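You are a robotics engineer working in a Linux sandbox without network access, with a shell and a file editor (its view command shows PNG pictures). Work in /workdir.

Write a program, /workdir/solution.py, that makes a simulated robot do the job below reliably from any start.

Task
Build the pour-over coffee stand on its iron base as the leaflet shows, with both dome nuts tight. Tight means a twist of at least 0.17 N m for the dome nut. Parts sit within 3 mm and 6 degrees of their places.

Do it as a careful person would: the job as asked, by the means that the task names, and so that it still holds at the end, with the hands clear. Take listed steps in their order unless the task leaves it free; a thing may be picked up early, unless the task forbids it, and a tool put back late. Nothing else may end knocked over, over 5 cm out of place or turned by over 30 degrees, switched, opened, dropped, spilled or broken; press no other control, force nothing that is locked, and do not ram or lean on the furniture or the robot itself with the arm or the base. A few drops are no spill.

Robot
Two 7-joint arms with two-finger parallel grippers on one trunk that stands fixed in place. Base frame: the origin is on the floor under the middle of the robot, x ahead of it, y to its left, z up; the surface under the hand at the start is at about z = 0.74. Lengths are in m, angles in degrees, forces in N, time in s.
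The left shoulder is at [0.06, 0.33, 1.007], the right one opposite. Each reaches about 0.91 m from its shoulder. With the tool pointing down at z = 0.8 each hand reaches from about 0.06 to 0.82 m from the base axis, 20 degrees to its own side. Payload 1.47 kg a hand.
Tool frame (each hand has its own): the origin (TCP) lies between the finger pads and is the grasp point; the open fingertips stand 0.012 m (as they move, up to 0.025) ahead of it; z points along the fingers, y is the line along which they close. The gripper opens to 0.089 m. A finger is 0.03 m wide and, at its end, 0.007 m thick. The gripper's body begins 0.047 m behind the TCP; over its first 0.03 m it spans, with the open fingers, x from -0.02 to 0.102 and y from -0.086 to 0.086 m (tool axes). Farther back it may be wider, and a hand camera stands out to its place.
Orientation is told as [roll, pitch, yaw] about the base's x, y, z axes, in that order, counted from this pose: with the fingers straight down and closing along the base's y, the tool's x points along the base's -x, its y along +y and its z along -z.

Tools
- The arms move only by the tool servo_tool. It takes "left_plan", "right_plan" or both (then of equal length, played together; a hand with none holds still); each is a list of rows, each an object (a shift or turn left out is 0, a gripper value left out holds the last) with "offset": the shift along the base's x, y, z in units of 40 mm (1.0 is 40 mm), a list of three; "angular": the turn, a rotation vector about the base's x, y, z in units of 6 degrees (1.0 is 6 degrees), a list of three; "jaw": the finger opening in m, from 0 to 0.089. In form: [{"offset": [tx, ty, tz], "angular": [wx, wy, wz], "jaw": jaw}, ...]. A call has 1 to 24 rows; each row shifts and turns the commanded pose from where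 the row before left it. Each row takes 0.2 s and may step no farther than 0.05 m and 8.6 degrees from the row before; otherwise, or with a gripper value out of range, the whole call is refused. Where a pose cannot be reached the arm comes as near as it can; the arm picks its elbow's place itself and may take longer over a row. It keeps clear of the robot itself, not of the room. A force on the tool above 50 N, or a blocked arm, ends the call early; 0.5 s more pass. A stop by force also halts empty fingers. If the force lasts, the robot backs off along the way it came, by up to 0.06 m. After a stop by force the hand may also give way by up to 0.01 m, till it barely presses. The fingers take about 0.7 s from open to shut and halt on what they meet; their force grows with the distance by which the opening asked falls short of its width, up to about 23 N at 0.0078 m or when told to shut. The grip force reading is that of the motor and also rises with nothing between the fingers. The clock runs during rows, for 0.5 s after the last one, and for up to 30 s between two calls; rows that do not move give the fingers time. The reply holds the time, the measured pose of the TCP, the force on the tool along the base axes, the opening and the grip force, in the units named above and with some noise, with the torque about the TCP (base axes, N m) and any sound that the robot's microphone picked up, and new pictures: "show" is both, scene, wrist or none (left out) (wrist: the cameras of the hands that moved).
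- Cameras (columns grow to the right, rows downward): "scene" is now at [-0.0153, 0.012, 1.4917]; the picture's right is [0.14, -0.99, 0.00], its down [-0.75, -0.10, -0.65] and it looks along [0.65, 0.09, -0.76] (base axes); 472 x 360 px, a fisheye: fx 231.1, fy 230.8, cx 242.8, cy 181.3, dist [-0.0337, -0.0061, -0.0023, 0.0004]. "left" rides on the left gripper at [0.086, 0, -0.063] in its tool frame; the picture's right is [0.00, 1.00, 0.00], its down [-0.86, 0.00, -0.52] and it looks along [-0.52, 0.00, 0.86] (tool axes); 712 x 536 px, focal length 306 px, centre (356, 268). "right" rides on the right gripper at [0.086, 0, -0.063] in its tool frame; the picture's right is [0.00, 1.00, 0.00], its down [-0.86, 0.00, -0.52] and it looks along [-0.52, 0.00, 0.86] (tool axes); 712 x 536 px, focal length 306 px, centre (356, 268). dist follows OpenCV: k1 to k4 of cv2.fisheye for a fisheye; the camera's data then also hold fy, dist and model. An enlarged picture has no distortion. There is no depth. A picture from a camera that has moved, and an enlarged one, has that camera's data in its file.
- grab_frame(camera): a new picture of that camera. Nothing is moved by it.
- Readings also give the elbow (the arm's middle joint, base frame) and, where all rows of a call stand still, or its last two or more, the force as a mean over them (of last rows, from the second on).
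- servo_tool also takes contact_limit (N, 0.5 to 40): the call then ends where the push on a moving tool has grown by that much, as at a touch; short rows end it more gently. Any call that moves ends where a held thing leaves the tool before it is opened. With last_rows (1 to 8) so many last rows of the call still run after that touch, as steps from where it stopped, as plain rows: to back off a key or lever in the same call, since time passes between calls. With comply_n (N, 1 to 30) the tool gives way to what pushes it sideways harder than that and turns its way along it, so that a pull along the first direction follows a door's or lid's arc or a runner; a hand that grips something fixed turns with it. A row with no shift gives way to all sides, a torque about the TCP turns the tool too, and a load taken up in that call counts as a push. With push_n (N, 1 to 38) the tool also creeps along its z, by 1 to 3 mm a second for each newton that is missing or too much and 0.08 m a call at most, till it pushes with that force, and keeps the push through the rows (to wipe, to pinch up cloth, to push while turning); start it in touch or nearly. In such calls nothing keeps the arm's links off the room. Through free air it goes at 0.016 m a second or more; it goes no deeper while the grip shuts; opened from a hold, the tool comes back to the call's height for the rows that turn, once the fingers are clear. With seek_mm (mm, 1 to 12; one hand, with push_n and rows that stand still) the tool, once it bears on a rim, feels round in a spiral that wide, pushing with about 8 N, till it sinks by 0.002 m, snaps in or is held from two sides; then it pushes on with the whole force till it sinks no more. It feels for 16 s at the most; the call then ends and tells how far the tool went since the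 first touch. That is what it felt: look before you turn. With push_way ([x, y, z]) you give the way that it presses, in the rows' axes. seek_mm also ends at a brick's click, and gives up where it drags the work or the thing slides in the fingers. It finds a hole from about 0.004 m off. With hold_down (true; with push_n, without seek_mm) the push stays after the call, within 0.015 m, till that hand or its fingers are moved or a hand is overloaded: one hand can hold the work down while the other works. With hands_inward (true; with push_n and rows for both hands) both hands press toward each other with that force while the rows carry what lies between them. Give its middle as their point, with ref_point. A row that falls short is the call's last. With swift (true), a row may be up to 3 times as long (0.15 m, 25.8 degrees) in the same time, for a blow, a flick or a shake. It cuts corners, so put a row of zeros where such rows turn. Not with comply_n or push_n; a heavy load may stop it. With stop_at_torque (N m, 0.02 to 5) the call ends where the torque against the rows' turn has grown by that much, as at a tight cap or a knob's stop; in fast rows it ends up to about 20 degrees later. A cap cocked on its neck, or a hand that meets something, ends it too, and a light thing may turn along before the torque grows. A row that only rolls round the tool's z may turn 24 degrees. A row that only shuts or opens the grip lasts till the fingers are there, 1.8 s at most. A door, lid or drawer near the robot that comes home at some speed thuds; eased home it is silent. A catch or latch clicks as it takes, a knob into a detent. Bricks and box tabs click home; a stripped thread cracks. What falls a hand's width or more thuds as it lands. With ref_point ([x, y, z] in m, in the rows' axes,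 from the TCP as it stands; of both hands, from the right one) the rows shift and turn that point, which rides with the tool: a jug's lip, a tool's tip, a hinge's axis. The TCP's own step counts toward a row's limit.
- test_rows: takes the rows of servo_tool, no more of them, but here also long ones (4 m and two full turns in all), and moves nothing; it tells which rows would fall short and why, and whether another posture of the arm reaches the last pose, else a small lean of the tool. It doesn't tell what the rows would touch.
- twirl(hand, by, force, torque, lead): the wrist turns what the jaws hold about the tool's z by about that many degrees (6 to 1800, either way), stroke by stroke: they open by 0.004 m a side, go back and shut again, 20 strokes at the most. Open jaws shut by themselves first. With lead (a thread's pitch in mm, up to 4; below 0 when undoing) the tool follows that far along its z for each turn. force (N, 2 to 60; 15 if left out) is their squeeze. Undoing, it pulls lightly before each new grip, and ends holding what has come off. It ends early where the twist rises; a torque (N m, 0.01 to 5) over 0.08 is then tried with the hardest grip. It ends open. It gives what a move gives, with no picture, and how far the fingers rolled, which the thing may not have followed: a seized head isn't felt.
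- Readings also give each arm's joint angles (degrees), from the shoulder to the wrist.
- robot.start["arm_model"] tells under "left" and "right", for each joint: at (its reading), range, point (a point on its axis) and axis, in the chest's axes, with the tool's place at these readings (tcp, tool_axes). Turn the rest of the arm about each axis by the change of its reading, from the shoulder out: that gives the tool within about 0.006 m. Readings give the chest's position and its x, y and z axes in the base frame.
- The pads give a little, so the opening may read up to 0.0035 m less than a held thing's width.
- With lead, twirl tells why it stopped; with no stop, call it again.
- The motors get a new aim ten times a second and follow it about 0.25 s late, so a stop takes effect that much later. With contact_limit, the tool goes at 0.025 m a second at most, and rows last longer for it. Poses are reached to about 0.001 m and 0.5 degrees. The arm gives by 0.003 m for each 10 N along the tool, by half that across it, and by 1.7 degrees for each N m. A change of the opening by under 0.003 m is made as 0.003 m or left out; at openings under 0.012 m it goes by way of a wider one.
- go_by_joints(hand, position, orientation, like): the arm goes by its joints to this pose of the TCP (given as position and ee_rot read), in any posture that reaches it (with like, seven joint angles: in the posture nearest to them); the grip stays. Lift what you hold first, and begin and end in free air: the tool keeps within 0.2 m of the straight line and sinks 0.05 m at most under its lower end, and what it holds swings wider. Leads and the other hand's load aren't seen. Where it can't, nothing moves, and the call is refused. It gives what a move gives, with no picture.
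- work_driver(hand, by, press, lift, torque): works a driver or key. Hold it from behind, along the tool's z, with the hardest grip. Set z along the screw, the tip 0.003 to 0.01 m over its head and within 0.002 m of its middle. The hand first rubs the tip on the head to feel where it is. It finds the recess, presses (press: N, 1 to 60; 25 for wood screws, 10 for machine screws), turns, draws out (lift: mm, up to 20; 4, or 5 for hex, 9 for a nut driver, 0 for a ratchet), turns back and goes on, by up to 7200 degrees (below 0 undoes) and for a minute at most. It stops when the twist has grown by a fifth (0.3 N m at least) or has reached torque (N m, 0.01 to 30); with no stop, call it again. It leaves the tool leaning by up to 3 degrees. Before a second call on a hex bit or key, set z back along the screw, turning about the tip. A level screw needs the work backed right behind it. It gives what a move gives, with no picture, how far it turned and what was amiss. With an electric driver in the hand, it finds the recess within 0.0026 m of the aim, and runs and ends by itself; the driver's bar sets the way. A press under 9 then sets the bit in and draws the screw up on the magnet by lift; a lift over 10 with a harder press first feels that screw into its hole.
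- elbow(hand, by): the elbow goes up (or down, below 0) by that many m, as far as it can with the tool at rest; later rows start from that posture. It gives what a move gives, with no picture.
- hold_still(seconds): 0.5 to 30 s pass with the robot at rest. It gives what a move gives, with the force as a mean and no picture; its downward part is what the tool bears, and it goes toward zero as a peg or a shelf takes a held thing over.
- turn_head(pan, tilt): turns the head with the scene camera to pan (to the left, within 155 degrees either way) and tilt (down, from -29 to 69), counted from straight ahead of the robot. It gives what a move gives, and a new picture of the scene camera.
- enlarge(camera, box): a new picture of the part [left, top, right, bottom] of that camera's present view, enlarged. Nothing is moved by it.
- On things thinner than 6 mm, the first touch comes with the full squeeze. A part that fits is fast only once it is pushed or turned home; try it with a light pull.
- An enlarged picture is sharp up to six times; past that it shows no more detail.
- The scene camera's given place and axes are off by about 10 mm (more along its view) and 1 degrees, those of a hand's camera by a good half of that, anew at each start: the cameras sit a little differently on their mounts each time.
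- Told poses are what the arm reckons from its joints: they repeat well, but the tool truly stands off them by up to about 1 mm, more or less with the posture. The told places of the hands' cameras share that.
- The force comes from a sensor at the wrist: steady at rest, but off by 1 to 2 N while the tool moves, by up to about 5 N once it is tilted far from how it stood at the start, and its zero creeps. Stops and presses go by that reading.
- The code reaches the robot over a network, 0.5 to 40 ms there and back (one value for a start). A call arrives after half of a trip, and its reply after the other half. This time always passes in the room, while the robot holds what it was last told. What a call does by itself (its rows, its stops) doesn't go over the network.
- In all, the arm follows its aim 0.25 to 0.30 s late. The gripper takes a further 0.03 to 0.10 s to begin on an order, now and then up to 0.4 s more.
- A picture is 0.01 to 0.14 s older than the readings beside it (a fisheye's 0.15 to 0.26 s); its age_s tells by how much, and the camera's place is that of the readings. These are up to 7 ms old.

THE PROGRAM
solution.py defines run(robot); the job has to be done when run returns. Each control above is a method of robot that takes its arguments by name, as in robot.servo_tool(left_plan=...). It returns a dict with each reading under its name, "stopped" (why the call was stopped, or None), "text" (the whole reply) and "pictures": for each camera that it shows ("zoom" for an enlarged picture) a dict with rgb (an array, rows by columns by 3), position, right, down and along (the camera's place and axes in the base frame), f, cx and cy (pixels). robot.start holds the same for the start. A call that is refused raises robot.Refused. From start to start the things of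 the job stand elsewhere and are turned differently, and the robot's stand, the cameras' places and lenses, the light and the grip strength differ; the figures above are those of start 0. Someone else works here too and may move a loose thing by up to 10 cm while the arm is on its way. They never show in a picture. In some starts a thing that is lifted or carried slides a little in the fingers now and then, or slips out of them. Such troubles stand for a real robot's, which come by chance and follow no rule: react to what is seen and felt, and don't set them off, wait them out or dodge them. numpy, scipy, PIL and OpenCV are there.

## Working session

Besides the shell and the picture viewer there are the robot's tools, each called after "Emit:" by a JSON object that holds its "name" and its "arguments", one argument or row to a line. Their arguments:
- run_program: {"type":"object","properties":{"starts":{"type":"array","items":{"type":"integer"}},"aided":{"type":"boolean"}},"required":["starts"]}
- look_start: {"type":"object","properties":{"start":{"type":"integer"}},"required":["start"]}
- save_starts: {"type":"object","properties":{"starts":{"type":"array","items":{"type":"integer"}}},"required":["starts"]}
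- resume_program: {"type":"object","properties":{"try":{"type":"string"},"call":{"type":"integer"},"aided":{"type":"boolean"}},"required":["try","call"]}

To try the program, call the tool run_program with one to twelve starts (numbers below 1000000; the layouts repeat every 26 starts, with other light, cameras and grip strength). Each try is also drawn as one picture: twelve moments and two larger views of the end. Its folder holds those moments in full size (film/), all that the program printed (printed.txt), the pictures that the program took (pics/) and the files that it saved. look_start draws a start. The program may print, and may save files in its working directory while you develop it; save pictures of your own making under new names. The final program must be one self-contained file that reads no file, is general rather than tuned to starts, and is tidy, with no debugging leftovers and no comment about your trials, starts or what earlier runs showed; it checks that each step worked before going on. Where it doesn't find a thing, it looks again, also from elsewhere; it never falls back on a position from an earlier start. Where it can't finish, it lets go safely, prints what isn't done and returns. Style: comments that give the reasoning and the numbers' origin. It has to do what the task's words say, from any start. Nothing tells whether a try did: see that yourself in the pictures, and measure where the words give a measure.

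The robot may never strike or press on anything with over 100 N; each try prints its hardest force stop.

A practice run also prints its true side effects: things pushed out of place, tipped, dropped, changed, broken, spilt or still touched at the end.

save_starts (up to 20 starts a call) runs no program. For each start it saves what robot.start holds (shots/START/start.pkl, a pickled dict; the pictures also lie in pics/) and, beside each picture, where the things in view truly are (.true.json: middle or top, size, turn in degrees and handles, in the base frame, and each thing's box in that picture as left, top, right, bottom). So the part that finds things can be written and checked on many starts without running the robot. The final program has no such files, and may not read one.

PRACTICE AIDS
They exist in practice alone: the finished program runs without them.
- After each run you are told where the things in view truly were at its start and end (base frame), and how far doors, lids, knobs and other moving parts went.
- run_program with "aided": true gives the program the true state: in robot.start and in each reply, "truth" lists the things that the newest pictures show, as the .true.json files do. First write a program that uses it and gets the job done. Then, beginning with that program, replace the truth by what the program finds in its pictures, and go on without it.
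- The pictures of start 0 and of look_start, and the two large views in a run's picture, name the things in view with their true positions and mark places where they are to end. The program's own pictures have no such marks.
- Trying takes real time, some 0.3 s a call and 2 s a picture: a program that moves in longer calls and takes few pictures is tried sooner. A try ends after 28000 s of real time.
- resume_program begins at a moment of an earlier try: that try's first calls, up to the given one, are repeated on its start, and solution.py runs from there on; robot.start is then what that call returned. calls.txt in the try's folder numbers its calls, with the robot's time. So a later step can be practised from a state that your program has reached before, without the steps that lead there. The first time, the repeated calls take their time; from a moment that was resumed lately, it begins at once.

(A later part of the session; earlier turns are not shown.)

```bash
cd /workdir && cat src/d_arm.py src/e_find.py
```

```text
# ---------------------------------------------------------------- moving

FINGERS_DOWN = spin(x=180)  # with the camera on the far side, the wrist is mid-way in its range


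def hand(x, y, z, yaw=0.0, tilt=0.0, roll=0.0):
    """A tool pose. The camera stands off toward yaw; tilt swings the fingers that way too."""
    return shift(x, y, z) @ spin(z=yaw) @ spin(y=-tilt) @ spin(x=roll) @ FINGERS_DOWN


class Arm:
    """One arm with its gripper and camera."""

    def __init__(self, robot, side):
        self.robot, self.side = robot, side
        self.sign = 1 if side == 'left' else -1
        self.shoulder = np.array([0.06, 0.33 * self.sign, 1.007])
        self.mount = np.eye(4)
        self.table = 0.74  # the table's height as this arm reckons it; refined in the survey
        self.read(robot.start)
        # Rows count from the last commanded pose, which the arm misses by up to 0.7 mm.
        self.aim = self.pose
        self.eye = inverse(self.pose) @ told_camera(robot.start['pictures'][side])
        self.last = None

    def read(self, reply):
        self.reply = reply
        self.pose = shift(*reply[f'{self.side}_position'])
        turn = Rotation.from_euler('xyz', reply[f'{self.side}_ee_rot'], degrees=True)
        self.pose[:3, :3] = turn.as_matrix() @ np.diag([-1, 1, -1])
        self.opening = reply[f'{self.side}_grip_width']
        self.force = np.array(reply[f'{self.side}_ft_force'])

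    def spare_reach(self, pose):
        """By how much the wrist is nearer than a stretched arm and farther than a folded one.

        From the arm model: the links span 0.649 m at most, and the wrist's middle lies 0.247 m
        behind the TCP and 0.076 m off the tool's axis, on the side toward the shoulder.
        """
        way = apply(inverse(pose), self.shoulder) + [0, 0, 0.247]
        span = math.hypot(math.hypot(way[0], way[1]) - 0.076, way[2])
        return min(0.649 - span, span - 0.17)

    def leaned(self, pose, spare=4 * MM):
        """The pose, leaned outward just as far as a stretched arm calls for."""
        outward = spin(z=self.bearing(pose))[:3, 1]
        for angle in np.arange(0, 30, 0.5):
            leaning = spin(*-angle * outward) @ pose
            leaning[:3, 3] = pose[:3, 3]
            if self.spare_reach(leaning) >= spare:
                return leaning
        return pose

    def bearing(self, pose):
        return heading(pose[:3, 3] - self.shoulder)

    def line(self, goal, count, start=None):
        """Poses from start to goal, turning the way round that spares the wrist's range."""
        start = self.aim if start is None else start
        yaw = wrap(heading(goal[:3, 0]) - heading(start[:3, 0]))
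        if abs(yaw) > 45:
            now = self.sign * self.reply[f'{self.side}_joint angles'][6]
            then = now + yaw - self.bearing(goal) + self.bearing(start)
            yaw += wrap(then) - then
        rest, poses = turn_between(start, spin(z=-yaw) @ goal), []
        for t in np.arange(1, count + 1) / count:
            pose = spin(z=yaw * t) @ spin(*rest * t) @ start
            pose[:3, 3] = (1 - t) * start[:3, 3] + t * goal[:3, 3]
            poses.append(pose)
        return poses

    def swing(self, pose):
        """Go by the joints, high above the table, to the posture with the elbow on top.

        Left to itself the elbow wanders from move to move, till a joint is at its end.
        """
        bearing = self.bearing(pose)
        like = [-self.sign * bearing, 20, 0, 90, 0, 60, self.sign * wrap(heading(pose[:3, 0]) - bearing)]
        turn = Rotation.from_matrix(pose[:3, :3] @ np.diag([-1, 1, -1])).as_euler('xyz', degrees=True)
        self.read(self.robot.go_by_joints(hand=self.side, position=pose[:3, 3].tolist(),
                                          orientation=turn.tolist(), like=like))
        self.aim = self.pose

    def servo(self, rows, **options):
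        """Play rows, 24 to a call. Returns why a call was stopped, or None."""
        for first in range(0, len(rows), 24):
            self.read(self.robot.servo_tool(**{f'{self.side}_plan': rows[first:first + 24]}, **options))
            if self.reply['stopped']:
                self.aim = self.pose
                if 'left the tool' in self.reply['stopped']:
                    raise Trouble(f'a part slipped out of the {self.side} hand')
                return self.reply['stopped']
        return None

    def follow(self, poses, step=0.03, rest=2, jaw=None, **options):
        """Go through the poses in rows of at most step (m) and 8 degrees, then let the arm settle."""
        rows = []
        for pose in poses:
            way, turn = pose[:3, 3] - self.aim[:3, 3], turn_between(self.aim, pose)
            count = max(1, math.ceil(np.linalg.norm(way) / step - 1e-6), math.ceil(np.linalg.norm(turn) / 8))
            rows += [{'offset': (way / count / 0.04).tolist(), 'angular': (turn / count / 6).tolist()}] * count
            self.aim = pose
        rows += [{'offset': [0, 0, 0]}] * rest
        if jaw is not None:
            rows[0] = {**rows[0], 'jaw': jaw}
        return self.servo(rows, **options)

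    def go(self, *poses, rest=2, **options):
        """A move through free air, which has to arrive."""
        for _ in range(2):
            stopped = self.follow(poses, rest=rest, **options)
            short = np.linalg.norm(self.pose[:3, 3] - poses[-1][:3, 3])
            if not stopped and short < (1.5 if rest else 6) * MM:
                return
            # After a row that fell short, the robot counts from where the tool got.
            self.aim, poses = self.pose, poses[-1:]
            if stopped:
                break
        if stopped or short > 3 * MM:
            raise Trouble(f'the {self.side} arm ended {short / MM:.0f} mm from its aim ({stopped})')

    def rise(self, height, **options):
        self.go(shift(z=height) @ self.aim, **options)

    def feel(self, goal, step, limit=5):
        """Go to the goal, but stop at a touch. Returns whether there was one.

        The motors follow 0.25 s late, so the hand runs on for about one step after a touch.
        """
        return bool(self.follow([goal], step, rest=1, contact_limit=limit))

    def seek(self, width):
        """Press down lightly and feel round in a spiral (mm) for the hole."""
        self.servo([{'offset': [0, 0, 0]}] * 2, push_n=8, push_way=[0, 0, -1], seek_mm=width)
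        self.aim = self.pose

    def settle(self):
        self.servo([{'offset': [0, 0, 0]}])

    def set_jaw(self, opening):
        self.servo([{'jaw': opening}, {'offset': [0, 0, 0]}])

    def look(self, at=None):
        """A picture of the hand's camera; given points, an enlargement of them in the last one."""
        if at is None:
            picture = self.robot.grab_frame(camera=self.side)['pictures'][self.side]
        else:
            uv, size = self.last.project(at), self.last.size
            low, high = uv.min(0) - 8, uv.max(0) + 8
            half = size / 2 * np.clip(((high - low) / size).max(), 1 / 6, 1)
            middle = np.clip((low + high) / 2, half, size - half)
            box = np.r_[middle - half, middle + half].round().astype(int).tolist()
            picture = self.robot.enlarge(camera=self.side, box=box)['pictures']['zoom']
        # The picture's own data tell the tool's pose later and finer than the last move's reply.
        self.pose = told_camera(picture) @ inverse(self.eye)
        view = View(picture, self.mount, self.pose, self.opening)
        self.last = view if at is None else self.last
        return view

# ---------------------------------------------------------------- finding the parts

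class Thing:
    """A part and where it was last seen."""

    def __init__(self, kind, pose):
        self.kind, self.shape, self.pose = kind, SHAPES[kind], pose

    def bodies(self, pose=None):
        pose = self.pose if pose is None else pose
        return [apply(pose, piece.corners) for piece in self.shape if piece.solid]

    def corners(self, pose=None):
        return np.vstack(self.bodies(pose))

    def gap(self, points, least=20 * MM):
        """The distance from the points to the part, if under least; below 0 inside it."""
        points = apply(inverse(self.pose), points)
        for low, high, planes in facets(self.kind):
            near = points[((points > low - least) & (points < high + least)).all(1)]
            least = (near @ planes[:, :3].T + planes[:, 3]).max(1).min(initial=least)
        return least

    def covers(self, place):
        """Whether the place (x, y) lies within the part's outline, seen from above."""
        return any(outside(cv2.convexHull(np.float32(body[:, :2]))[:, 0], np.array([place]))[0] < 5 * MM
                   for body in self.bodies())


# For each kind, in the order of the search: how many there are, the foot's height over the table
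# where it is laid out, the cue, heights (mm) and size of the patch that gives it away, how far
# that patch may lie from its middle, the turn after which it looks the same, and the least
# support that a true sighting has.
Kind = namedtuple('Kind', 'count foot cue heights size slack period support')
KINDS = {
    'base': Kind(1, 0, DARK, (14,), 170 * MM, 60 * MM, 180, 0.55),
    'dripper': Kind(1, 0, GREEN, (62,), 80 * MM, 24 * MM, 0, 0.5),
    'filter': Kind(1, 0, DARK, (60,), 80 * MM, 24 * MM, 0, 0.45),
    'bridge': Kind(1, 14 * MM, BRASS, (20,), 70 * MM, 50 * MM, 180, 0.5),
    'post': Kind(2, 8 * MM, WALNUT, (60, 85, 110), 22 * MM, 6 * MM, 90, 0.45),
    'beaker': Kind(1, 0, GLASS, (5, 30), 55 * MM, 36 * MM, 0, 0.45),
    'nut': Kind(2, 0, BRASS, (12,), 24 * MM, 10 * MM, 0, 0.6),
}
TABLE_AREA = (0.26, 0.88, -0.42, 0.48)  # as far as the hands reach


def sightings(kind, views, table, area, others):
    """Fits of upright things of this kind in the area, apart from the others; the surest first."""
    facts, shape, found = KINDS[kind], SHAPES[kind], []
    yaws = np.arange(0, facts.period, 15 if kind == 'post' else 6) if facts.period else [0]
    seeds = blobs(views, facts.cue, table + MM * np.array(facts.heights), facts.size, area)
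    seeds = [seed for seed in seeds if not any(other.covers(seed) for other in others)]
    for x, y in seeds[:4 if facts.period == 180 else 8]:
        guesses = [shift(x, y, table + facts.foot) @ spin(z=yaw) for yaw in yaws]
        near = [view for view in views if is_free(view.free, view.project(guesses[0][None, None, :3, 3]))]
        near = sorted(near, key=lambda view: apart(view.pose, guesses[0]))[:5]
        if near:
            _, pose = scan(shape, guesses, near, facts.slack, max(2 * MM, facts.slack / 14))[0]
            found.append(fit(shape, pose, near, spans=(4, 3, 2, 1.2, 0.7, 0.5)))
    distinct, taken = [], list(others)
    for seen in sorted(found, key=lambda seen: -seen.support):
        if seen.count > 25 and not any(other.covers(seen.pose[:2, 3]) for other in taken):
            distinct.append(seen)
            taken.append(Thing(kind, seen.pose))
    return distinct


def own_area(views, table, base):
    """This job's part of the table: from the base out to the tape, the table's edge and the leaflet.

    Parts of other jobs lie beyond them, and one of these looks just like a dome nut.
    """
    x, y, colour = level_map(views, [table], TABLE_AREA)
    foreign, (base_x, base_y) = abs(colour @ BRASS) > 0.15, base.pose[:2, 3]
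    sides = y[0, foreign.mean(0) > 0.75]
    backs = x[foreign[:, abs(y[0] - base_y) < 0.1].mean(1) > 0.6, 0]
    return (TABLE_AREA[0], min(backs[backs > base_x + 0.1], default=TABLE_AREA[1]),
            max(sides[sides < base_y - 0.1], default=TABLE_AREA[2]),
            min(sides[sides > base_y + 0.1], default=TABLE_AREA[3]))


# Where the left hand looks from (x, y, z, yaw, tilt); the right one mirrors it. The turns about
# two axes make the camera's place on the hand measurable, and together the views cover the table.
SURVEY = ((0.52, 0.08, 1.00, -180, 0), (0.62, 0.22, 0.98, -165, 0), (0.62, 0.06, 0.98, -90, 0),
          (0.62, 0.16, 0.98, 0, 0), (0.73, 0.02, 0.98, 0, 35), (0.72, 0.22, 0.98, 0, 35),
          (0.52, 0.14, 1.02, 0, 25))
PARK = (0.42, 0.40, 1.05, 0, 0)


def station(arm, place):
    x, y, z, yaw, tilt = place
    return hand(x, arm.sign * y, z, arm.sign * yaw, tilt)


def refine_mount(arm, views):
    """Shift the camera's place so that the finger pads appear where they are."""
    shape = [solid(corners, DARK) for corners in finger_blocks(arm.opening, ((14.3, 1.5, 1.2, 38),))]
    shape += [solid(corners) for corners in finger_blocks(arm.opening + 3 * MM, ((18, 30, -1, 90),))]
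    offsets = []
    for view in views:
        bare = copy.copy(view)
        bare.free = np.ones_like(view.free)
        seen = fit(shape, view.tool, [bare], (2, 2, 2, 0.01, 0.01, 0.01), spans=(2, 1.2, 0.8))
        if seen.support > 0.5:
            offsets.append(view.pose[:3, :3].T @ (view.tool - seen.pose)[:3, 3])
    if len(offsets) >= 3:
        arm.mount = arm.mount @ shift(*np.median(offsets, axis=0))


def survey(arm):
    """Look the table over, and calibrate the hand's camera from the pictures."""
    views = []
    for place in SURVEY:
        arm.swing(station(arm, place))
        arm.settle()
        views.append(arm.look())
    arm.swing(station(arm, PARK))
    arm.mount = calibrate(views)
    if arm.mount is None:
        raise Trouble(f'the {arm.side} camera shows too little to be calibrated')
    for view in views:
        view.correct(arm.mount)
    refine_mount(arm, views)
    for view in views:
        view.correct(arm.mount)
    return views
```

```bash
cd /workdir && cat src/f_plan.py src/z_dev.py
```

```text
# ---------------------------------------------------------------- choosing grips and ways

def pinch(radius, height, slope, depth):
    """Both ways to take a cone's wall: along the wall, with the tips this deep under the rim."""
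    rim = shift(0, radius, height) @ spin(x=-slope) @ shift(z=tip_ahead(0) - depth)
    return [rim @ hand(0, 0, 0, yaw) for yaw in (0, 180)]


# For each kind: the tool's possible poses in the part's frame, the opening to come with, the
# least and greatest opening read when it is held, and the lift that takes it out of its place.
Grip = namedtuple('Grip', 'tools opening widths lift')
GRIPS = {
    # Tilted by 35 degrees, the camera looks straight down past the post into the socket.
    'post': Grip([hand(0, 0, 100 * MM, tilt=35)], 40 * MM, (12 * MM, 18 * MM), 40 * MM),
    # The tilt keeps the knuckles behind the posts, between which the beaker goes.
    'beaker': Grip([hand(0, 0, 75 * MM, tilt=tilt) for tilt in (35, 45, 15)], 82 * MM, (55 * MM, 63 * MM), 30 * MM),
    # Across the ring, with the tips 4 mm under it.
    'bridge': Grip([hand(0, 0, tip_ahead(70 * MM) - 4 * MM, tilt=tilt) for tilt in (0, 12)],
                   OPEN, (65 * MM, 72 * MM), 30 * MM),
    # In line with the tool, to be twirled; the tips stay 2.5 mm over the table and the bridge.
    'nut': Grip([hand(0, 0, tip_ahead(24 * MM) + 2.5 * MM)], 40 * MM, (20 * MM, 26 * MM), 30 * MM),
    # Both cones are wider than the jaws. The filter ends only 13 mm above the dripper's rim.
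    'dripper': Grip(pinch(43 * MM, 66 * MM, 20, 22 * MM), 28 * MM, (1.5 * MM, 9 * MM), 30 * MM),
    'filter': Grip(pinch(42.7 * MM, 64 * MM, 22, 9 * MM), 24 * MM, (1 * MM, 9 * MM), 30 * MM),
}
AMPLE = 10 * MM  # more room or reach than this makes a grip no better


def clearance(poses, points, things):
    """How near points that ride with the tool come to the things, over these tool poses."""
    return min(thing.gap(apply(pose, points)) for pose in poses for thing in things)


def best_turn(arm, kind, tool, pose, things):
    """(merit, turn about the part's axis) for the best way to hold a part that stands at the pose.

    The merit is the tightest of the margins: to other things, of the reach, of the wrist's range.
    """
    options = []
    for yaw in np.arange(0, 360, KINDS[kind].period or 15):
        low = pose @ spin(z=yaw) @ tool
        high = shift(z=GRIPS[kind].lift) @ low
        wrist = abs(wrap(heading(low[:3, 0]) - arm.bearing(low)))
        reach = min(arm.spare_reach(low), arm.spare_reach(high))
        merit = min(reach / 2, (135 - wrist) * 0.3 * MM, AMPLE)
        if merit > -AMPLE:
            merit = min(merit, clearance([low, high], hand_points(GRIPS[kind].opening), things) - 2 * MM)
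        options.append((merit - wrist * 0.01 * MM + min(reach, 0.1) / 100, yaw))
    return max(options)


Plan = namedtuple('Plan', 'merit arm tool pick_turn put_turn')


def holds(arms, kind, pose, things):
    """The best turn for each arm and tool pose."""
    return {(arm, rank): best_turn(arm, kind, tool, pose, things)
            for arm in arms for rank, tool in enumerate(GRIPS[kind].tools)}


def best_plan(kind, at_start, at_end):
    """The arm and grip that do best both where a part stands and where it is to go."""
    plans = []
    for (arm, rank), (first, pick_turn) in at_start.items():
        second, put_turn = at_end[arm, rank]
        merit = min(first, second) + (first + second) / 10 - rank * 0.5 * MM
        plans.append(Plan(merit, arm, GRIPS[kind].tools[rank], pick_turn, put_turn))
    return max(plans, key=lambda plan: plan.merit)


def free_spots(arms, near, area, table, things):
    """Poses on the bare table within reach of these arms, the roomiest and nearest first."""
    spots = []
    for x, y in itertools.product(np.arange(0.36, area[1], 0.03), np.arange(area[2], area[3], 0.03)):
        spot = shift(x, y, table)
        room = min(thing.gap(np.array([[x, y, table + 5 * MM], [x, y, table + 60 * MM]]), 0.09) for thing in things)
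        reach = min(arm.spare_reach(spot @ hand(0, 0, 0.06)) for arm in arms)
        spots.append((min(room, reach + 0.06) - 0.05 * apart(spot, near), spot))
    return [spot for _, spot in sorted(spots, key=lambda pair: -pair[0])[:8]]


def way_across(arm, goal, points, things):
    """The level part of the way to the goal: as low as leaves 12 mm to everything in between."""
    for height in np.arange(max(arm.aim[2, 3], goal[2, 3]), 1.2, 0.01):
        start, end = (shift(z=height - pose[2, 3]) @ pose for pose in (arm.aim, goal))
        count = 2 + int(apart(start, end) / 0.02 + np.linalg.norm(turn_between(start, end)) / 15)
        poses = [arm.leaned(pose) for pose in [start] + arm.line(end, count, start)]
        if clearance(poses, points, things) > 12 * MM:
            return poses
    raise Trouble('there is no free way')

# ================= DEV TAIL (not part of the program) =================
import sys,pickle,traceback,time as _time
_log=None; _n=[0]; _shots=[]; _truth={}
def D(*a): print(*a,file=_log); _log.flush()
def _fmt(T): return '(%.1f %.1f %.1f) yaw %.1f lean %.1f'%(*(T[:3,3]*1e3),heading(T[:3,0]),lean(T))
_fit=fit
def fit(shape,guess,views,*a,**k):
    r=_fit(shape,guess,views,*a,**k)
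    who=sys._getframe(1).f_code.co_name
    if who not in('sightings','refine_mount','<listcomp>') and _log:
        name=next((n for n,s in SHAPES.items() if s is shape),'?'); _n[0]+=1
        D('  fit#%d %s/%s %s v%s sup %.2f n %d moved %s'%(_n[0],sys._getframe(2).f_code.co_name,who,name,[getattr(v,'id',-1) for v in views],r.support,r.count,np.round((r.pose-guess)[:3,3]*1e3,1)),_fmt(r.pose))
        _fits.append((_n[0],name,shape if name=='?' else None,guess,[getattr(v,'id',-1) for v in views],a,dict(k,free=[np.packbits(v.free) for v in views] if len(views)<4 else None),r.pose))
    return r
_fits=[]
_look=Arm.look
def _lk(self,*a,**k):
    v=_look(self,*a,**k); v.id=len(_shots); _shots.append((self.side,v)); return v
Arm.look=_lk
class _Spy:
    def __init__(s,r): s.r=r; s.start=r.start; s.Refused=r.Refused; s.n=0
    def __getattr__(s,name):
        def f(**k):
            r=getattr(s.r,name)(**k); s.n+=1
            for t in r.get('truth',[]) or []: _truth.setdefault(t['name'],t)
            if name in('grab_frame','enlarge'): return r
            side='left' if 'left_plan' in k or k.get('hand')=='left' else 'right'
            opt={a:b for a,b in k.items() if not a.endswith('_plan') and a not in('position','orientation','like','hand')}
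            if side+'_position' in r:
                known=('time:','left_','right_','chest','head pan','left joints allow','right joints allow')
                extra=[l for l in r['text'].split('\n') if not l.startswith(known)]
                fr=sys._getframe(1); names=[]
                while fr and len(names)<3:
                    if fr.f_code.co_name not in('servo','follow','go'): names.append(fr.f_code.co_name)
                    fr=fr.f_back
                D('%d t%.0f %s %s %s'%(s.n,r['time'],side[0].upper(),'<'.join(names[:2]),opt or ''),np.round(np.array(r[side+'_position'])*1e3,1).tolist(),'F',r[side+'_ft_force'],'T',r[side+'_ft_torque'],'jaw %.1f/%.0f'%(r[side+'_grip_width']*1e3,r[side+'_grip_force']),'q',[int(q) for q in r[side+'_joint angles']],'STOP '+str(r['stopped']).replace('the force on the tool changed by as much as was asked; the commanded pose now lies on the row\'s line, as far along as the tool got','TOUCH') if r['stopped'] else '',[e for e in extra if e!=r['stopped']] or '')
            else: D(s.n,name,r['text'])
            return r
        return f
def _save():
    out=[]
    for side,v in _shots:
        out.append(dict(side=side,png=cv2.imencode('.jpg',v.rgb[...,::-1],[cv2.IMWRITE_JPEG_QUALITY,97,cv2.IMWRITE_JPEG_SAMPLING_FACTOR,cv2.IMWRITE_JPEG_SAMPLING_FACTOR_444])[1],told=v.told,pose=v.pose,f=v.f,centre=v.centre,tool=v.tool,opening=v.opening))
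    pickle.dump(dict(states=_states,views=out,fits=[(n,name,None if sh is None else [tuple(p) for p in sh],g,ids,a,k,T) for n,name,sh,g,ids,a,k,T in _fits]),open('data.pkl','wb'))
_states=[]; _spy=[None]; _fp=Job.fit_part
def _dump(job):
    th=job.parts+job.fixtures
    return dict(call=_spy[0].n,things=[(t.kind,t.pose.tolist()) for t in th],np=len(job.parts),stand=[th.index(t) for t in job.stand],area=[float(a) for a in job.area],arm=job.arms.index(job.arm),
      arms=[dict(mount=a.mount.tolist(),table=float(a.table),eye=a.eye.tolist(),aim=a.aim.tolist()) for a in job.arms])
def _fit_part(self,seat):
    if _skip: return _skip.pop(0)
    _states.append(_dump(self)); D('STEP',len(self.stand),seat.kind,'call',_spy[0].n,'real %.0f'%(_time.time()-_t0)); return _fp(self,seat)
Job.fit_part=_fit_part; _skip=[]; _t0=_time.time()
def _restore(robot,st):
    P=robot.start.setdefault('pictures',{})
    for s_ in('left','right'): P.setdefault(s_,dict(position=[0,0,0],right=[1,0,0],down=[0,1,0],along=[0,0,1]))
    job=Job(robot); th=[Thing(k,np.array(p)) for k,p in st['things']]
    job.parts,job.fixtures=th[:st['np']],th[st['np']:]; job.stand=[th[i] for i in st['stand']]; job.area=tuple(st['area']); job.arm=job.arms[st['arm']]
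    for a,d in zip(job.arms,st['arms']): a.mount,a.table,a.eye,a.aim=np.array(d['mount']),d['table'],np.array(d['eye']),np.array(d['aim'])
    _skip[:]=job.stand[1:]; _spy[0].n=st['call']; ff=job.far_first
    def far_first(seats):
        done=[t for t in job.stand if t.kind==seats[0].kind]
        return sorted(seats,key=lambda s:apart(s.pose(),done[0].pose)) if done else ff(seats)
    job.far_first=far_first
    return job
_run=globals().get('run')
def run(robot):
    global _log
    _log=open('log.txt','w'); t=_time.time()
    _spy[0]=_Spy(robot)
    try: (globals().get('dev') or _run)(_spy[0])
    except Exception: D(traceback.format_exc()); print('CRASH',traceback.format_exc()[-200:])
    D('real',_time.time()-t); _save()
```

```bash
cd /workdir && cat src/g_job.py
```

```text
# ---------------------------------------------------------------- the job

class Seat(namedtuple('Seat', 'kind host offset depth')):
    """Where a part goes: its pose on the host, and how far above that the two can first touch."""

    def pose(self):
        return self.host.pose @ self.offset


HIGH = 1.02
IN_HAND = {'post': (10, 0.7, 3, 0.3, 5, 0.3), 'bridge': (10, 0.7, 3, 3, 3, 5)}
NEAR = (20, 20, 2, 0.01, 0.01, 10)


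class Job:
    def __init__(self, robot):
        self.arms = [Arm(robot, side) for side in ('left', 'right')]
        self.parts, self.fixtures, self.stand = [], [], []
        self.held = self.grip = None

    def of_kind(self, kind):
        return [part for part in self.parts if part.kind == kind]

    def loose(self):
        return [part for part in self.parts if part not in self.stand]

    def others(self, *things):
        return [thing for thing in self.parts + self.fixtures if thing not in things]

    def look_round(self):
        """Survey the table with both hands and find all parts."""
        left, right = self.arms
        right.swing(station(right, PARK))
        own_views = [survey(arm) for arm in self.arms]
        views, self.area = own_views[0] + own_views[1], TABLE_AREA
        for kind, facts in KINDS.items():
            found = sightings(kind, views, left.table, self.area, self.parts)[:facts.count]
            if sum(seen.support > facts.support for seen in found) < facts.count:
                raise Trouble(f'no {kind} was found')
            self.parts += [Thing(kind, seen.pose) for seen in found]
            if kind == 'base':
                base = self.parts[0]
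                self.area = own_area(views, left.table, base)
                # Each arm is off in height by its own millimetre or two.
                for arm, own in zip(self.arms, own_views):
                    arm.table = fit(base.shape, base.pose, own, UPRIGHT).pose[2, 3]
        self.stand = [base]
        (a, b), bridge = [post.pose[:3, 3] for post in self.of_kind('post')], self.of_kind('bridge')[0].pose
        _, back, low, high = self.area
        self.fixtures = [
            Thing('holder', shift(*(a + b)[:2] / 2, left.table) @ spin(z=heading(a - b))),
            Thing('rest', shift(z=-KINDS['bridge'].foot) @ bridge),
            Thing('leaflet', shift(back, 0, left.table)),
            Thing('neighbour', shift(0.6, low, left.table) @ spin(z=-90)),
            Thing('neighbour', shift(0.6, high, left.table) @ spin(z=90))]

    # ------------------------------------------------------------ moving about

    def use(self, arm):
        """Work with this arm from now on; the other one makes way."""
        if arm is not self.arm:
            self.fly(station(self.arm, PARK))
            for thing in self.others():
                thing.pose = shift(z=arm.table - self.arm.table) @ thing.pose
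            self.arm = arm

    def fly(self, goal):
        """Take the empty hand over everything to a high pose, with the arm in a fresh posture."""
        arm = self.arm
        if arm.aim[2, 3] < HIGH - MM:
            arm.go(arm.leaned(shift(z=HIGH - arm.aim[2, 3]) @ arm.aim), rest=0)
        arm.swing(arm.leaned(shift(z=max(0, HIGH - goal[2, 3])) @ goal, 15 * MM))

    def travel(self, goal, jaw=None):
        """Up, across and down to the goal, in separate calls so that no corner is cut."""
        arm = self.arm
        points = hand_points(OPEN if self.held is None else GRIPS[self.held.kind].opening)
        if self.held is not None:
            points = np.vstack([points, filled(self.held.bodies(self.grip))])
        across = way_across(arm, goal, points, self.others(self.held))
        if across[0][2, 3] > arm.aim[2, 3] + MM:
            arm.go(across[0], rest=0)
        arm.go(*across[1:], jaw=jaw, rest=0)
        arm.go(arm.leaned(goal))

    # ------------------------------------------------------------ measuring

    def see(self, thing, views, freedom=NEAR, slack=4 * MM):
        """Fit the thing near where it is expected, leaving out what stands in front of it."""
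        middle, clear = thing.corners().mean(0), []
        for view in views:
            eye = view.pose[:3, 3]
            bodies = [body for other in self.parts if other not in (thing, self.held) for body in other.bodies()
                      if np.linalg.norm(body.mean(0) - eye) < np.linalg.norm(middle - eye)
                      and body[:, 2].max() > thing.pose[2, 3] + 10 * MM]
            if self.held not in (None, thing):
                bodies += self.held.bodies(view.tool @ self.grip)
            clear.append(view.hiding(bodies))
        _, pose = scan(thing.shape, [thing.pose], clear, slack, MM)[0]
        return fit(thing.shape, pose, clear, freedom)

    def locate(self, thing, views):
        """Bring a standing thing's pose up to date."""
        seen = self.see(thing, views)
        if seen.support < 0.4:
            raise Trouble(f'the {thing.kind} is not where it was')
        self.update(thing, seen.pose)

    def update(self, thing, pose):
        """What has been built moves as one."""
        change = pose @ inverse(thing.pose)
        for moved in self.stand if thing in self.stand else [thing]:
            moved.pose = change @ moved.pose

    def measure_grip(self, views):
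        """See how the held part sits in the fingers."""
        part, tool = self.held, views[0].tool
        part.pose = tool @ self.grip
        seen = self.see(part, views, IN_HAND.get(part.kind, (10, 10, 10, 5, 5, 0.01)))
        if seen.support < 0.3:
            raise Trouble(f'the {part.kind} is not seen in the fingers')
        part.pose, self.grip = seen.pose, inverse(tool) @ seen.pose

    def is_there(self, part, views):
        """False only if the views show the part's place well and the part is not in it."""
        seen = self.see(part, views)
        return seen.count < 60 or seen.support > 0.35

    def look_again(self):
        """Find the base and all loose parts anew, with the other hand too if one is missing."""
        views, missing = [], [self.stand[0]] + self.loose()
        for arm in sorted(self.arms, key=lambda arm: arm is not self.arm):
            self.use(arm)
            for place in SURVEY[2:]:
                self.fly(station(arm, place))
                arm.settle()
                views.append(arm.look())
            for part in list(missing):
                seen = self.see(part, views)
                if seen.support > KINDS[part.kind].support and seen.count > 60:
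                    self.update(part, seen.pose)
                    missing.remove(part)
            for part in list(missing):
                others = [other for other in self.parts if other not in missing]
                found = sightings(part.kind, views, arm.table, self.area, others)
                if found and found[0].support > KINDS[part.kind].support:
                    self.update(part, found[0].pose)
                    missing.remove(part)
            if not missing:
                return
        raise Trouble(f'the {missing[0].kind} is nowhere to be seen')

    # ------------------------------------------------------------ taking and setting down

    def take(self, part, plan, wary):
        """Pick a part up. If wary, see first that no loose part has been moved."""
        arm, grip = plan.arm, GRIPS[part.kind]
        self.use(arm)
        part.pose = part.pose @ spin(z=plan.pick_turn)
        lowest = apply(part.pose @ plan.tool, hand_points(grip.opening))[:, 2].min()
        above = shift(z=part.corners()[:, 2].max() + 15 * MM - lowest)
        self.fly(above @ part.pose @ plan.tool)
        if wary:
            arm.settle()
            view = arm.look()
            for other in self.loose():
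                if not self.is_there(other, [view]):
                    raise Trouble(f'the {other.kind} is not where it was')
        arm.go(arm.leaned(above @ part.pose @ plan.tool), jaw=grip.opening)
        self.locate(part, [arm.look(), arm.look(part.corners())])
        arm.go(arm.leaned(above @ part.pose @ plan.tool), rest=0)
        if arm.feel(part.pose @ plan.tool, 5 * MM):
            raise Trouble(f'the fingers met something on their way to the {part.kind}')
        self.locate(part, [arm.look()])
        if apart(arm.pose, part.pose @ plan.tool) > 1.5 * MM:
            arm.feel(part.pose @ plan.tool, 2 * MM)
        arm.set_jaw(0)
        self.held, self.grip = part, inverse(arm.pose) @ part.pose
        if not self.holding():
            self.held = None
            raise Trouble(f'the fingers closed to {arm.opening / MM:.0f} mm on the {part.kind}')
        arm.go(arm.leaned(shift(z=grip.lift) @ arm.aim), step=0.01)

    def holding(self):
        if self.held is None:
            return False
        low, high = GRIPS[self.held.kind].widths
        return low < self.arm.opening < high

    def tool_for(self, pose, plan):
        """The tool pose that brings the held part to the pose, turned about as planned."""
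        period = KINDS[self.held.kind].period
        turn = heading((spin(z=plan.put_turn) @ plan.tool @ self.grip)[:3, 0])
        turn -= wrap(turn, period) if period else 0
        return pose @ spin(z=turn) @ inverse(self.grip)

    def put(self, seat, plan):
        """Bring the held part into its seat, by sight and then by feel."""
        arm, part = self.arm, self.held

        def goal(height):
            return arm.leaned(shift(z=height) @ self.tool_for(seat.pose(), plan))

        def still_to_go():
            return (arm.pose @ self.grip - seat.pose())[2, 3]

        # From a little behind, the camera sees the seat beside the part's foot.
        behind = shift(*-20 * MM * spin(z=heading(goal(0)[:3, 0]))[:3, 0])
        self.travel(behind @ goal(seat.depth + 15 * MM))
        for attempt in range(4):
            views = [arm.look()]
            if part.kind in ('post', 'nut'):
                views.append(arm.look(np.vstack([apply(seat.pose(), block(15, 15, 0, 25)),
                                                 apply(arm.pose @ self.grip, block(15, 15, 0, 20))])))
            self.measure_grip(views)
            self.locate(seat.host, views)
            arm.go(goal(seat.depth + 12 * MM), step=0.01, rest=0)
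            arm.go(goal(seat.depth + 4 * MM), step=0.005)
            D('  off', np.round((arm.pose - arm.aim)[:3, 3] * 1e3, 2), np.round(turn_between(arm.aim, arm.pose), 2))
            touched = arm.feel(goal(-4 * MM), 1.5 * MM)
            D('  left', touched, round(still_to_go() * 1e3, 2), np.round((arm.pose - goal(0))[:2, 3] * 1e3, 2))
            if still_to_go() < 3 * MM or part.kind == 'nut':
                return
            arm.seek(3)
            D('  left', round(still_to_go() * 1e3, 2), np.round((arm.pose - goal(0))[:2, 3] * 1e3, 2))
            if still_to_go() < 3 * MM:
                return
            arm.go(arm.leaned(shift(z=seat.depth + 15 * MM - still_to_go()) @ arm.aim), step=0.01, rest=0)
            arm.go(arm.leaned(behind @ goal(seat.depth + 15 * MM)), step=0.01)
        raise Trouble(f'the {part.kind} does not go into its place')

    def set_aside(self, spot, plan):
        """Stand the held part on the table."""
        arm = self.arm
        self.travel(shift(z=20 * MM) @ self.tool_for(spot, plan))
        self.measure_grip([arm.look()])
        arm.go(shift(z=10 * MM) @ self.tool_for(spot, plan), step=0.01)
        arm.feel(shift(z=-4 * MM) @ self.tool_for(spot, plan), 1.5 * MM, 3)
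        self.release()

    def screw(self, nut, seat):
        arm = self.arm
        arm.look(), arm.look(nut.corners(arm.pose @ self.grip))
        for _ in range(4):
            arm.read(arm.robot.twirl(hand=arm.side, by=1800, lead=1.0, torque=0.25))
            arm.aim = arm.pose
            D('  left', (arm.pose @ self.grip - seat.pose())[:3, 3] * 1e3, arm.reply['stopped'])
            arm.look(), arm.look(nut.corners(arm.pose @ self.grip))
            if 'twist' in arm.reply['text']:
                break

    def release(self):
        arm, part = self.arm, self.held
        part.pose, self.held = arm.pose @ self.grip, None
        arm.set_jaw(min(GRIPS[part.kind].opening, arm.opening + 14 * MM))
        lowest = apply(arm.pose, hand_points(OPEN))[:, 2].min()
        arm.go(arm.leaned(shift(z=part.corners()[:, 2].max() + 20 * MM - lowest) @ arm.aim), step=0.015)

    # ------------------------------------------------------------ the steps

    def fetch(self, seat, wary):
        """Take a part for the seat, by way of a free spot if no one hand can do it all."""
        kind = seat.kind
        parts = [part for part in self.loose() if part.kind == kind]
        at_part = {part: holds(self.arms, kind, part.pose, self.others(part)) for part in parts}
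        at_seat = holds(self.arms, kind, seat.pose(), self.others(seat.host))
        part = max(parts, key=lambda part: best_plan(kind, at_part[part], at_seat).merit)
        plan = best_plan(kind, at_part[part], at_seat)
        if plan.merit < 2 * MM:
            relays = []
            for other in parts:
                things = self.others(other)
                for spot in free_spots(self.arms, other.pose, self.area, self.arm.table, things):
                    at_spot = holds(self.arms, kind, spot, things)
                    legs = best_plan(kind, at_part[other], at_spot), best_plan(kind, at_spot, at_seat)
                    relays.append((min(leg.merit for leg in legs), other, spot, legs))
            merit, other, spot, legs = max(relays, key=lambda relay: relay[0])
            if merit > plan.merit + 1.5 * MM:
                D('PLAN relay', kind, legs[0].arm.side, round(legs[0].merit * 1e3, 1), _fmt(spot))
                part, plan, table = other, legs[1], self.arm.table
                self.take(part, legs[0], wary)
                self.set_aside(shift(z=self.arm.table - table) @ spot, legs[0])
                part.pose = shift(*part.pose[:2, 3], self.arm.table)
        D('PLAN', kind, plan.arm.side, round(plan.merit * 1e3, 1), plan.pick_turn, plan.put_turn, _fmt(part.pose))
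        if plan.merit < -4 * MM:
            raise Trouble(f'no hand can get at the {kind} and its place')
        self.take(part, plan, wary)
        return part, plan

    def recover(self):
        """Free the hand after a mishap."""
        arm = self.arm
        if self.holding():
            part = self.held
            things = self.others(part)
            spot = free_spots([arm], arm.pose, self.area, arm.table, things)[0]
            tool = inverse(self.grip)
            _, turn = best_turn(arm, part.kind, tool, spot, things)
            self.set_aside(spot, Plan(0, arm, tool, 0, turn))
        else:
            self.held = None
            arm.set_jaw(min(OPEN, max(arm.opening + 10 * MM, 40 * MM)))

    def fit_part(self, seat):
        """One of the leaflet's steps, with a few fresh starts after a mishap."""
        for attempt in range(6):
            try:
                if attempt:
                    self.recover()
                    self.look_again()
                part, plan = self.fetch(seat, wary=not attempt)
                self.put(seat, plan)
                if part.kind == 'nut':
                    self.screw(part, seat)
                self.release()
                part.pose = seat.pose() @ spin(z=heading((inverse(seat.pose()) @ part.pose)[:3, 0]))
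                seen = self.see(part, [self.arm.look()], UPRIGHT)
                self.stand.append(part)
                return part
            except Trouble as trouble:
                print(f'{seat.kind}: {trouble}')
                D('TROUBLE', trouble)
        raise Trouble(f'the {seat.kind} could not be fitted')

    def far_first(self, seats):
        """Seats for a pair of parts, so ordered that the second part is not carried past the first."""
        source = next(part for part in self.loose() if part.kind == seats[0].kind)
        return sorted(seats, key=lambda seat: -apart(seat.pose(), source.pose))

    def build(self):
        base, ends = self.stand[0], (SOCKET_X, -SOCKET_X)
        for seat in self.far_first([Seat('post', base, shift(x, 0, PLATE_TOP), SOCKET_TOP - PLATE_TOP) for x in ends]):
            self.fit_part(seat)
        self.fit_part(Seat('beaker', base, shift(z=PLATE_TOP), 6 * MM))
        bridge = self.fit_part(Seat('bridge', base, shift(z=PLATE_TOP + POST_WOOD), POST_TOP - POST_WOOD))
        for seat in self.far_first([Seat('nut', bridge, shift(x, 0, BRIDGE_THICK), 12 * MM) for x in ends]):
            self.fit_part(seat)
        dripper = self.fit_part(Seat('dripper', bridge, shift(z=-2 * MM), 10 * MM))
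        self.fit_part(Seat('filter', dripper, shift(z=16.5 * MM), 50 * MM))
        self.fly(station(self.arm, PARK))


def run(robot):
    job = Job(robot)
    job.look_round()
    job.build()
```

```bash
cd /workdir && grep -n "^\(8[5-9]\|9[0-9]\|10[0-9]\|11[01]\) " runs/010_start4/log.txt | cut -c1-420; ls runs/010_start4 runs/010_start4/film; python3 dbg.py 010_start4 0.9 2 f25:0 f25:1 f26:1 f27:1 f29:1 f31
```

```text
93:87 t130 L put<fit_part  [651.8, 23.7, 892.0] F [-0.5, 0.0, -0.3] T [-0.02, -0.05, 0.0] jaw 16.0/28 q [42, 27, -15, 106, -31, 18, 57]  
94:88 t132 L put<fit_part  [651.9, 23.8, 883.9] F [-0.6, -0.1, -0.2] T [0.01, -0.06, 0.01] jaw 16.0/28 q [43, 28, -16, 106, -32, 17, 58]  
96:89 t134 L feel<put {'contact_limit': 5} [652.0, 23.7, 877.9] F [-0.4, -0.3, 0.4] T [-0.01, -0.1, 0.01] jaw 16.0/28 q [43, 28, -16, 106, -32, 16, 58] STOP stopped in row 9 (left hand): TOUCH 
98:90 t151 L seek<put {'push_n': 8, 'push_way': [0, 0, -1], 'seek_mm': 3} [653.5, 24.7, 875.6] F [-1.7, 1.0, 7.4] T [0.13, 0.12, 0.03] jaw 16.0/28 q [43, 29, -16, 106, -32, 16, 58]  ['the left tool went since the first touch: [0.0015, 0.0008, -0.002]']
100:91 t152 L put<fit_part  [653.3, 25.1, 888.0] F [-0.3, -0.3, -0.4] T [0.04, -0.04, 0.03] jaw 16.0/28 q [42, 27, -15, 106, -31, 17, 57]  
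101:92 t153 L put<fit_part  [653.7, 24.3, 894.1] F [-0.4, 0.0, -0.2] T [0.0, -0.04, 0.0] jaw 16.0/28 q [42, 27, -15, 106, -31, 18, 56]  
102:93 t155 L put<fit_part  [632.5, 24.0, 894.0] F [-0.4, -0.2, -0.3] T [0.03, -0.04, 0.01] jaw 16.0/28 q [44, 24, -16, 110, -32, 19, 58]  
105:96 t156 L put<fit_part  [648.5, 23.6, 891.9] F [-0.6, -0.1, -0.2] T [0.0, -0.06, 0.0] jaw 16.0/28 q [43, 26, -15, 107, -31, 18, 57]  
106:97 t157 L put<fit_part  [648.3, 23.5, 883.2] F [-0.3, 0.0, 0.1] T [0.0, 0.0, 0.0] jaw 16.0/28 q [43, 27, -16, 107, -32, 17, 58]  
108:98 t160 L feel<put {'contact_limit': 5} [648.7, 23.2, 876.6] F [-0.6, 0.1, 0.7] T [-0.02, -0.07, -0.01] jaw 16.0/28 q [43, 28, -16, 107, -32, 16, 59] STOP stopped in row 9 (left hand): TOUCH 
110:99 t177 L seek<put {'push_n': 8, 'push_way': [0, 0, -1], 'seek_mm': 3} [647.8, 22.8, 875.0] F [3.0, 3.5, 6.7] T [0.29, -0.38, 0.0] jaw 16.0/28 q [45, 28, -19, 107, -34, 15, 60]  ['the left tool went since the first touch: [-0.0011, -0.0005, -0.0014]']
112:100 t178 L put<fit_part  [642.8, 18.5, 888.5] F [-0.6, -0.1, -0.4] T [0.01, -0.09, 0.0] jaw 16.0/28 q [45, 26, -17, 107, -32, 18, 59]  
113:101 t179 L put<fit_part  [647.9, 22.6, 894.0] F [-0.3, -0.2, -0.2] T [0.02, -0.03, 0.01] jaw 16.0/28 q [45, 26, -17, 107, -32, 18, 58]  
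114:102 t180 L put<fit_part  [628.4, 24.2, 893.4] F [-0.3, -0.1, -0.3] T [0.01, -0.03, 0.0] jaw 16.0/28 q [46, 23, -18, 111, -33, 17, 59]  
117:105 t181 L put<fit_part  [646.9, 24.1, 891.3] F [-0.6, -0.1, -0.3] T [0.01, -0.08, 0.0] jaw 16.0/28 q [43, 26, -15, 107, -30, 18, 56]  
118:106 t182 L put<fit_part  [647.0, 23.8, 883.0] F [-0.4, 0.0, 0.0] T [0.0, -0.02, 0.0] jaw 16.0/28 q [43, 27, -16, 107, -30, 17, 56]  
120:107 t185 L feel<put {'contact_limit': 5} [647.3, 23.5, 875.4] F [0.0, -0.4, 0.4] T [0.02, -0.04, 0.03] jaw 16.0/28 q [43, 28, -16, 107, -31, 16, 57] STOP stopped in row 8 (left hand): TOUCH 
122:108 t193 L seek<put {'push_n': 8, 'push_way': [0, 0, -1], 'seek_mm': 3} [644.1, 18.9, 850.2] F [-0.5, -0.2, 0.4] T [-0.02, -0.04, 0.0] jaw 16.0/27 q [44, 31, -17, 107, -31, 15, 59] STOP stopped in row 2 (left hand): it sank and bears again, or is held from two sides; the commanded pose is now the measured one ['the left tool went since the first touch: [-0.0034, -0.0047, -0.0251]']
124:109 t194 L set_jaw<release  [644.0, 18.9, 850.2] F [-0.7, -0.2, 0.1] T [0.02, -0.07, 0.01] jaw 30.0/0 q [44, 31, -17, 107, -31, 15, 59]  
125:110 t196 L release<fit_part  [643.8, 19.2, 919.2] F [-0.6, -0.1, -0.1] T [0.02, -0.08, 0.01] jaw 30.0/0 q [42, 23, -13, 105, -28, 23, 53]  
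runs/010_start4:
calls.txt
data.pkl
film
film.png
log.txt
pics
printed.txt
solution.py

runs/010_start4/film:
00_0s.png
01_23s.png
02_40s.png
03_78s.png
04_110s.png
05_151s.png
06_193s.png
07_240s.png
08_283s.png
09_356s.png
10_419s.png
11_505s.png
```

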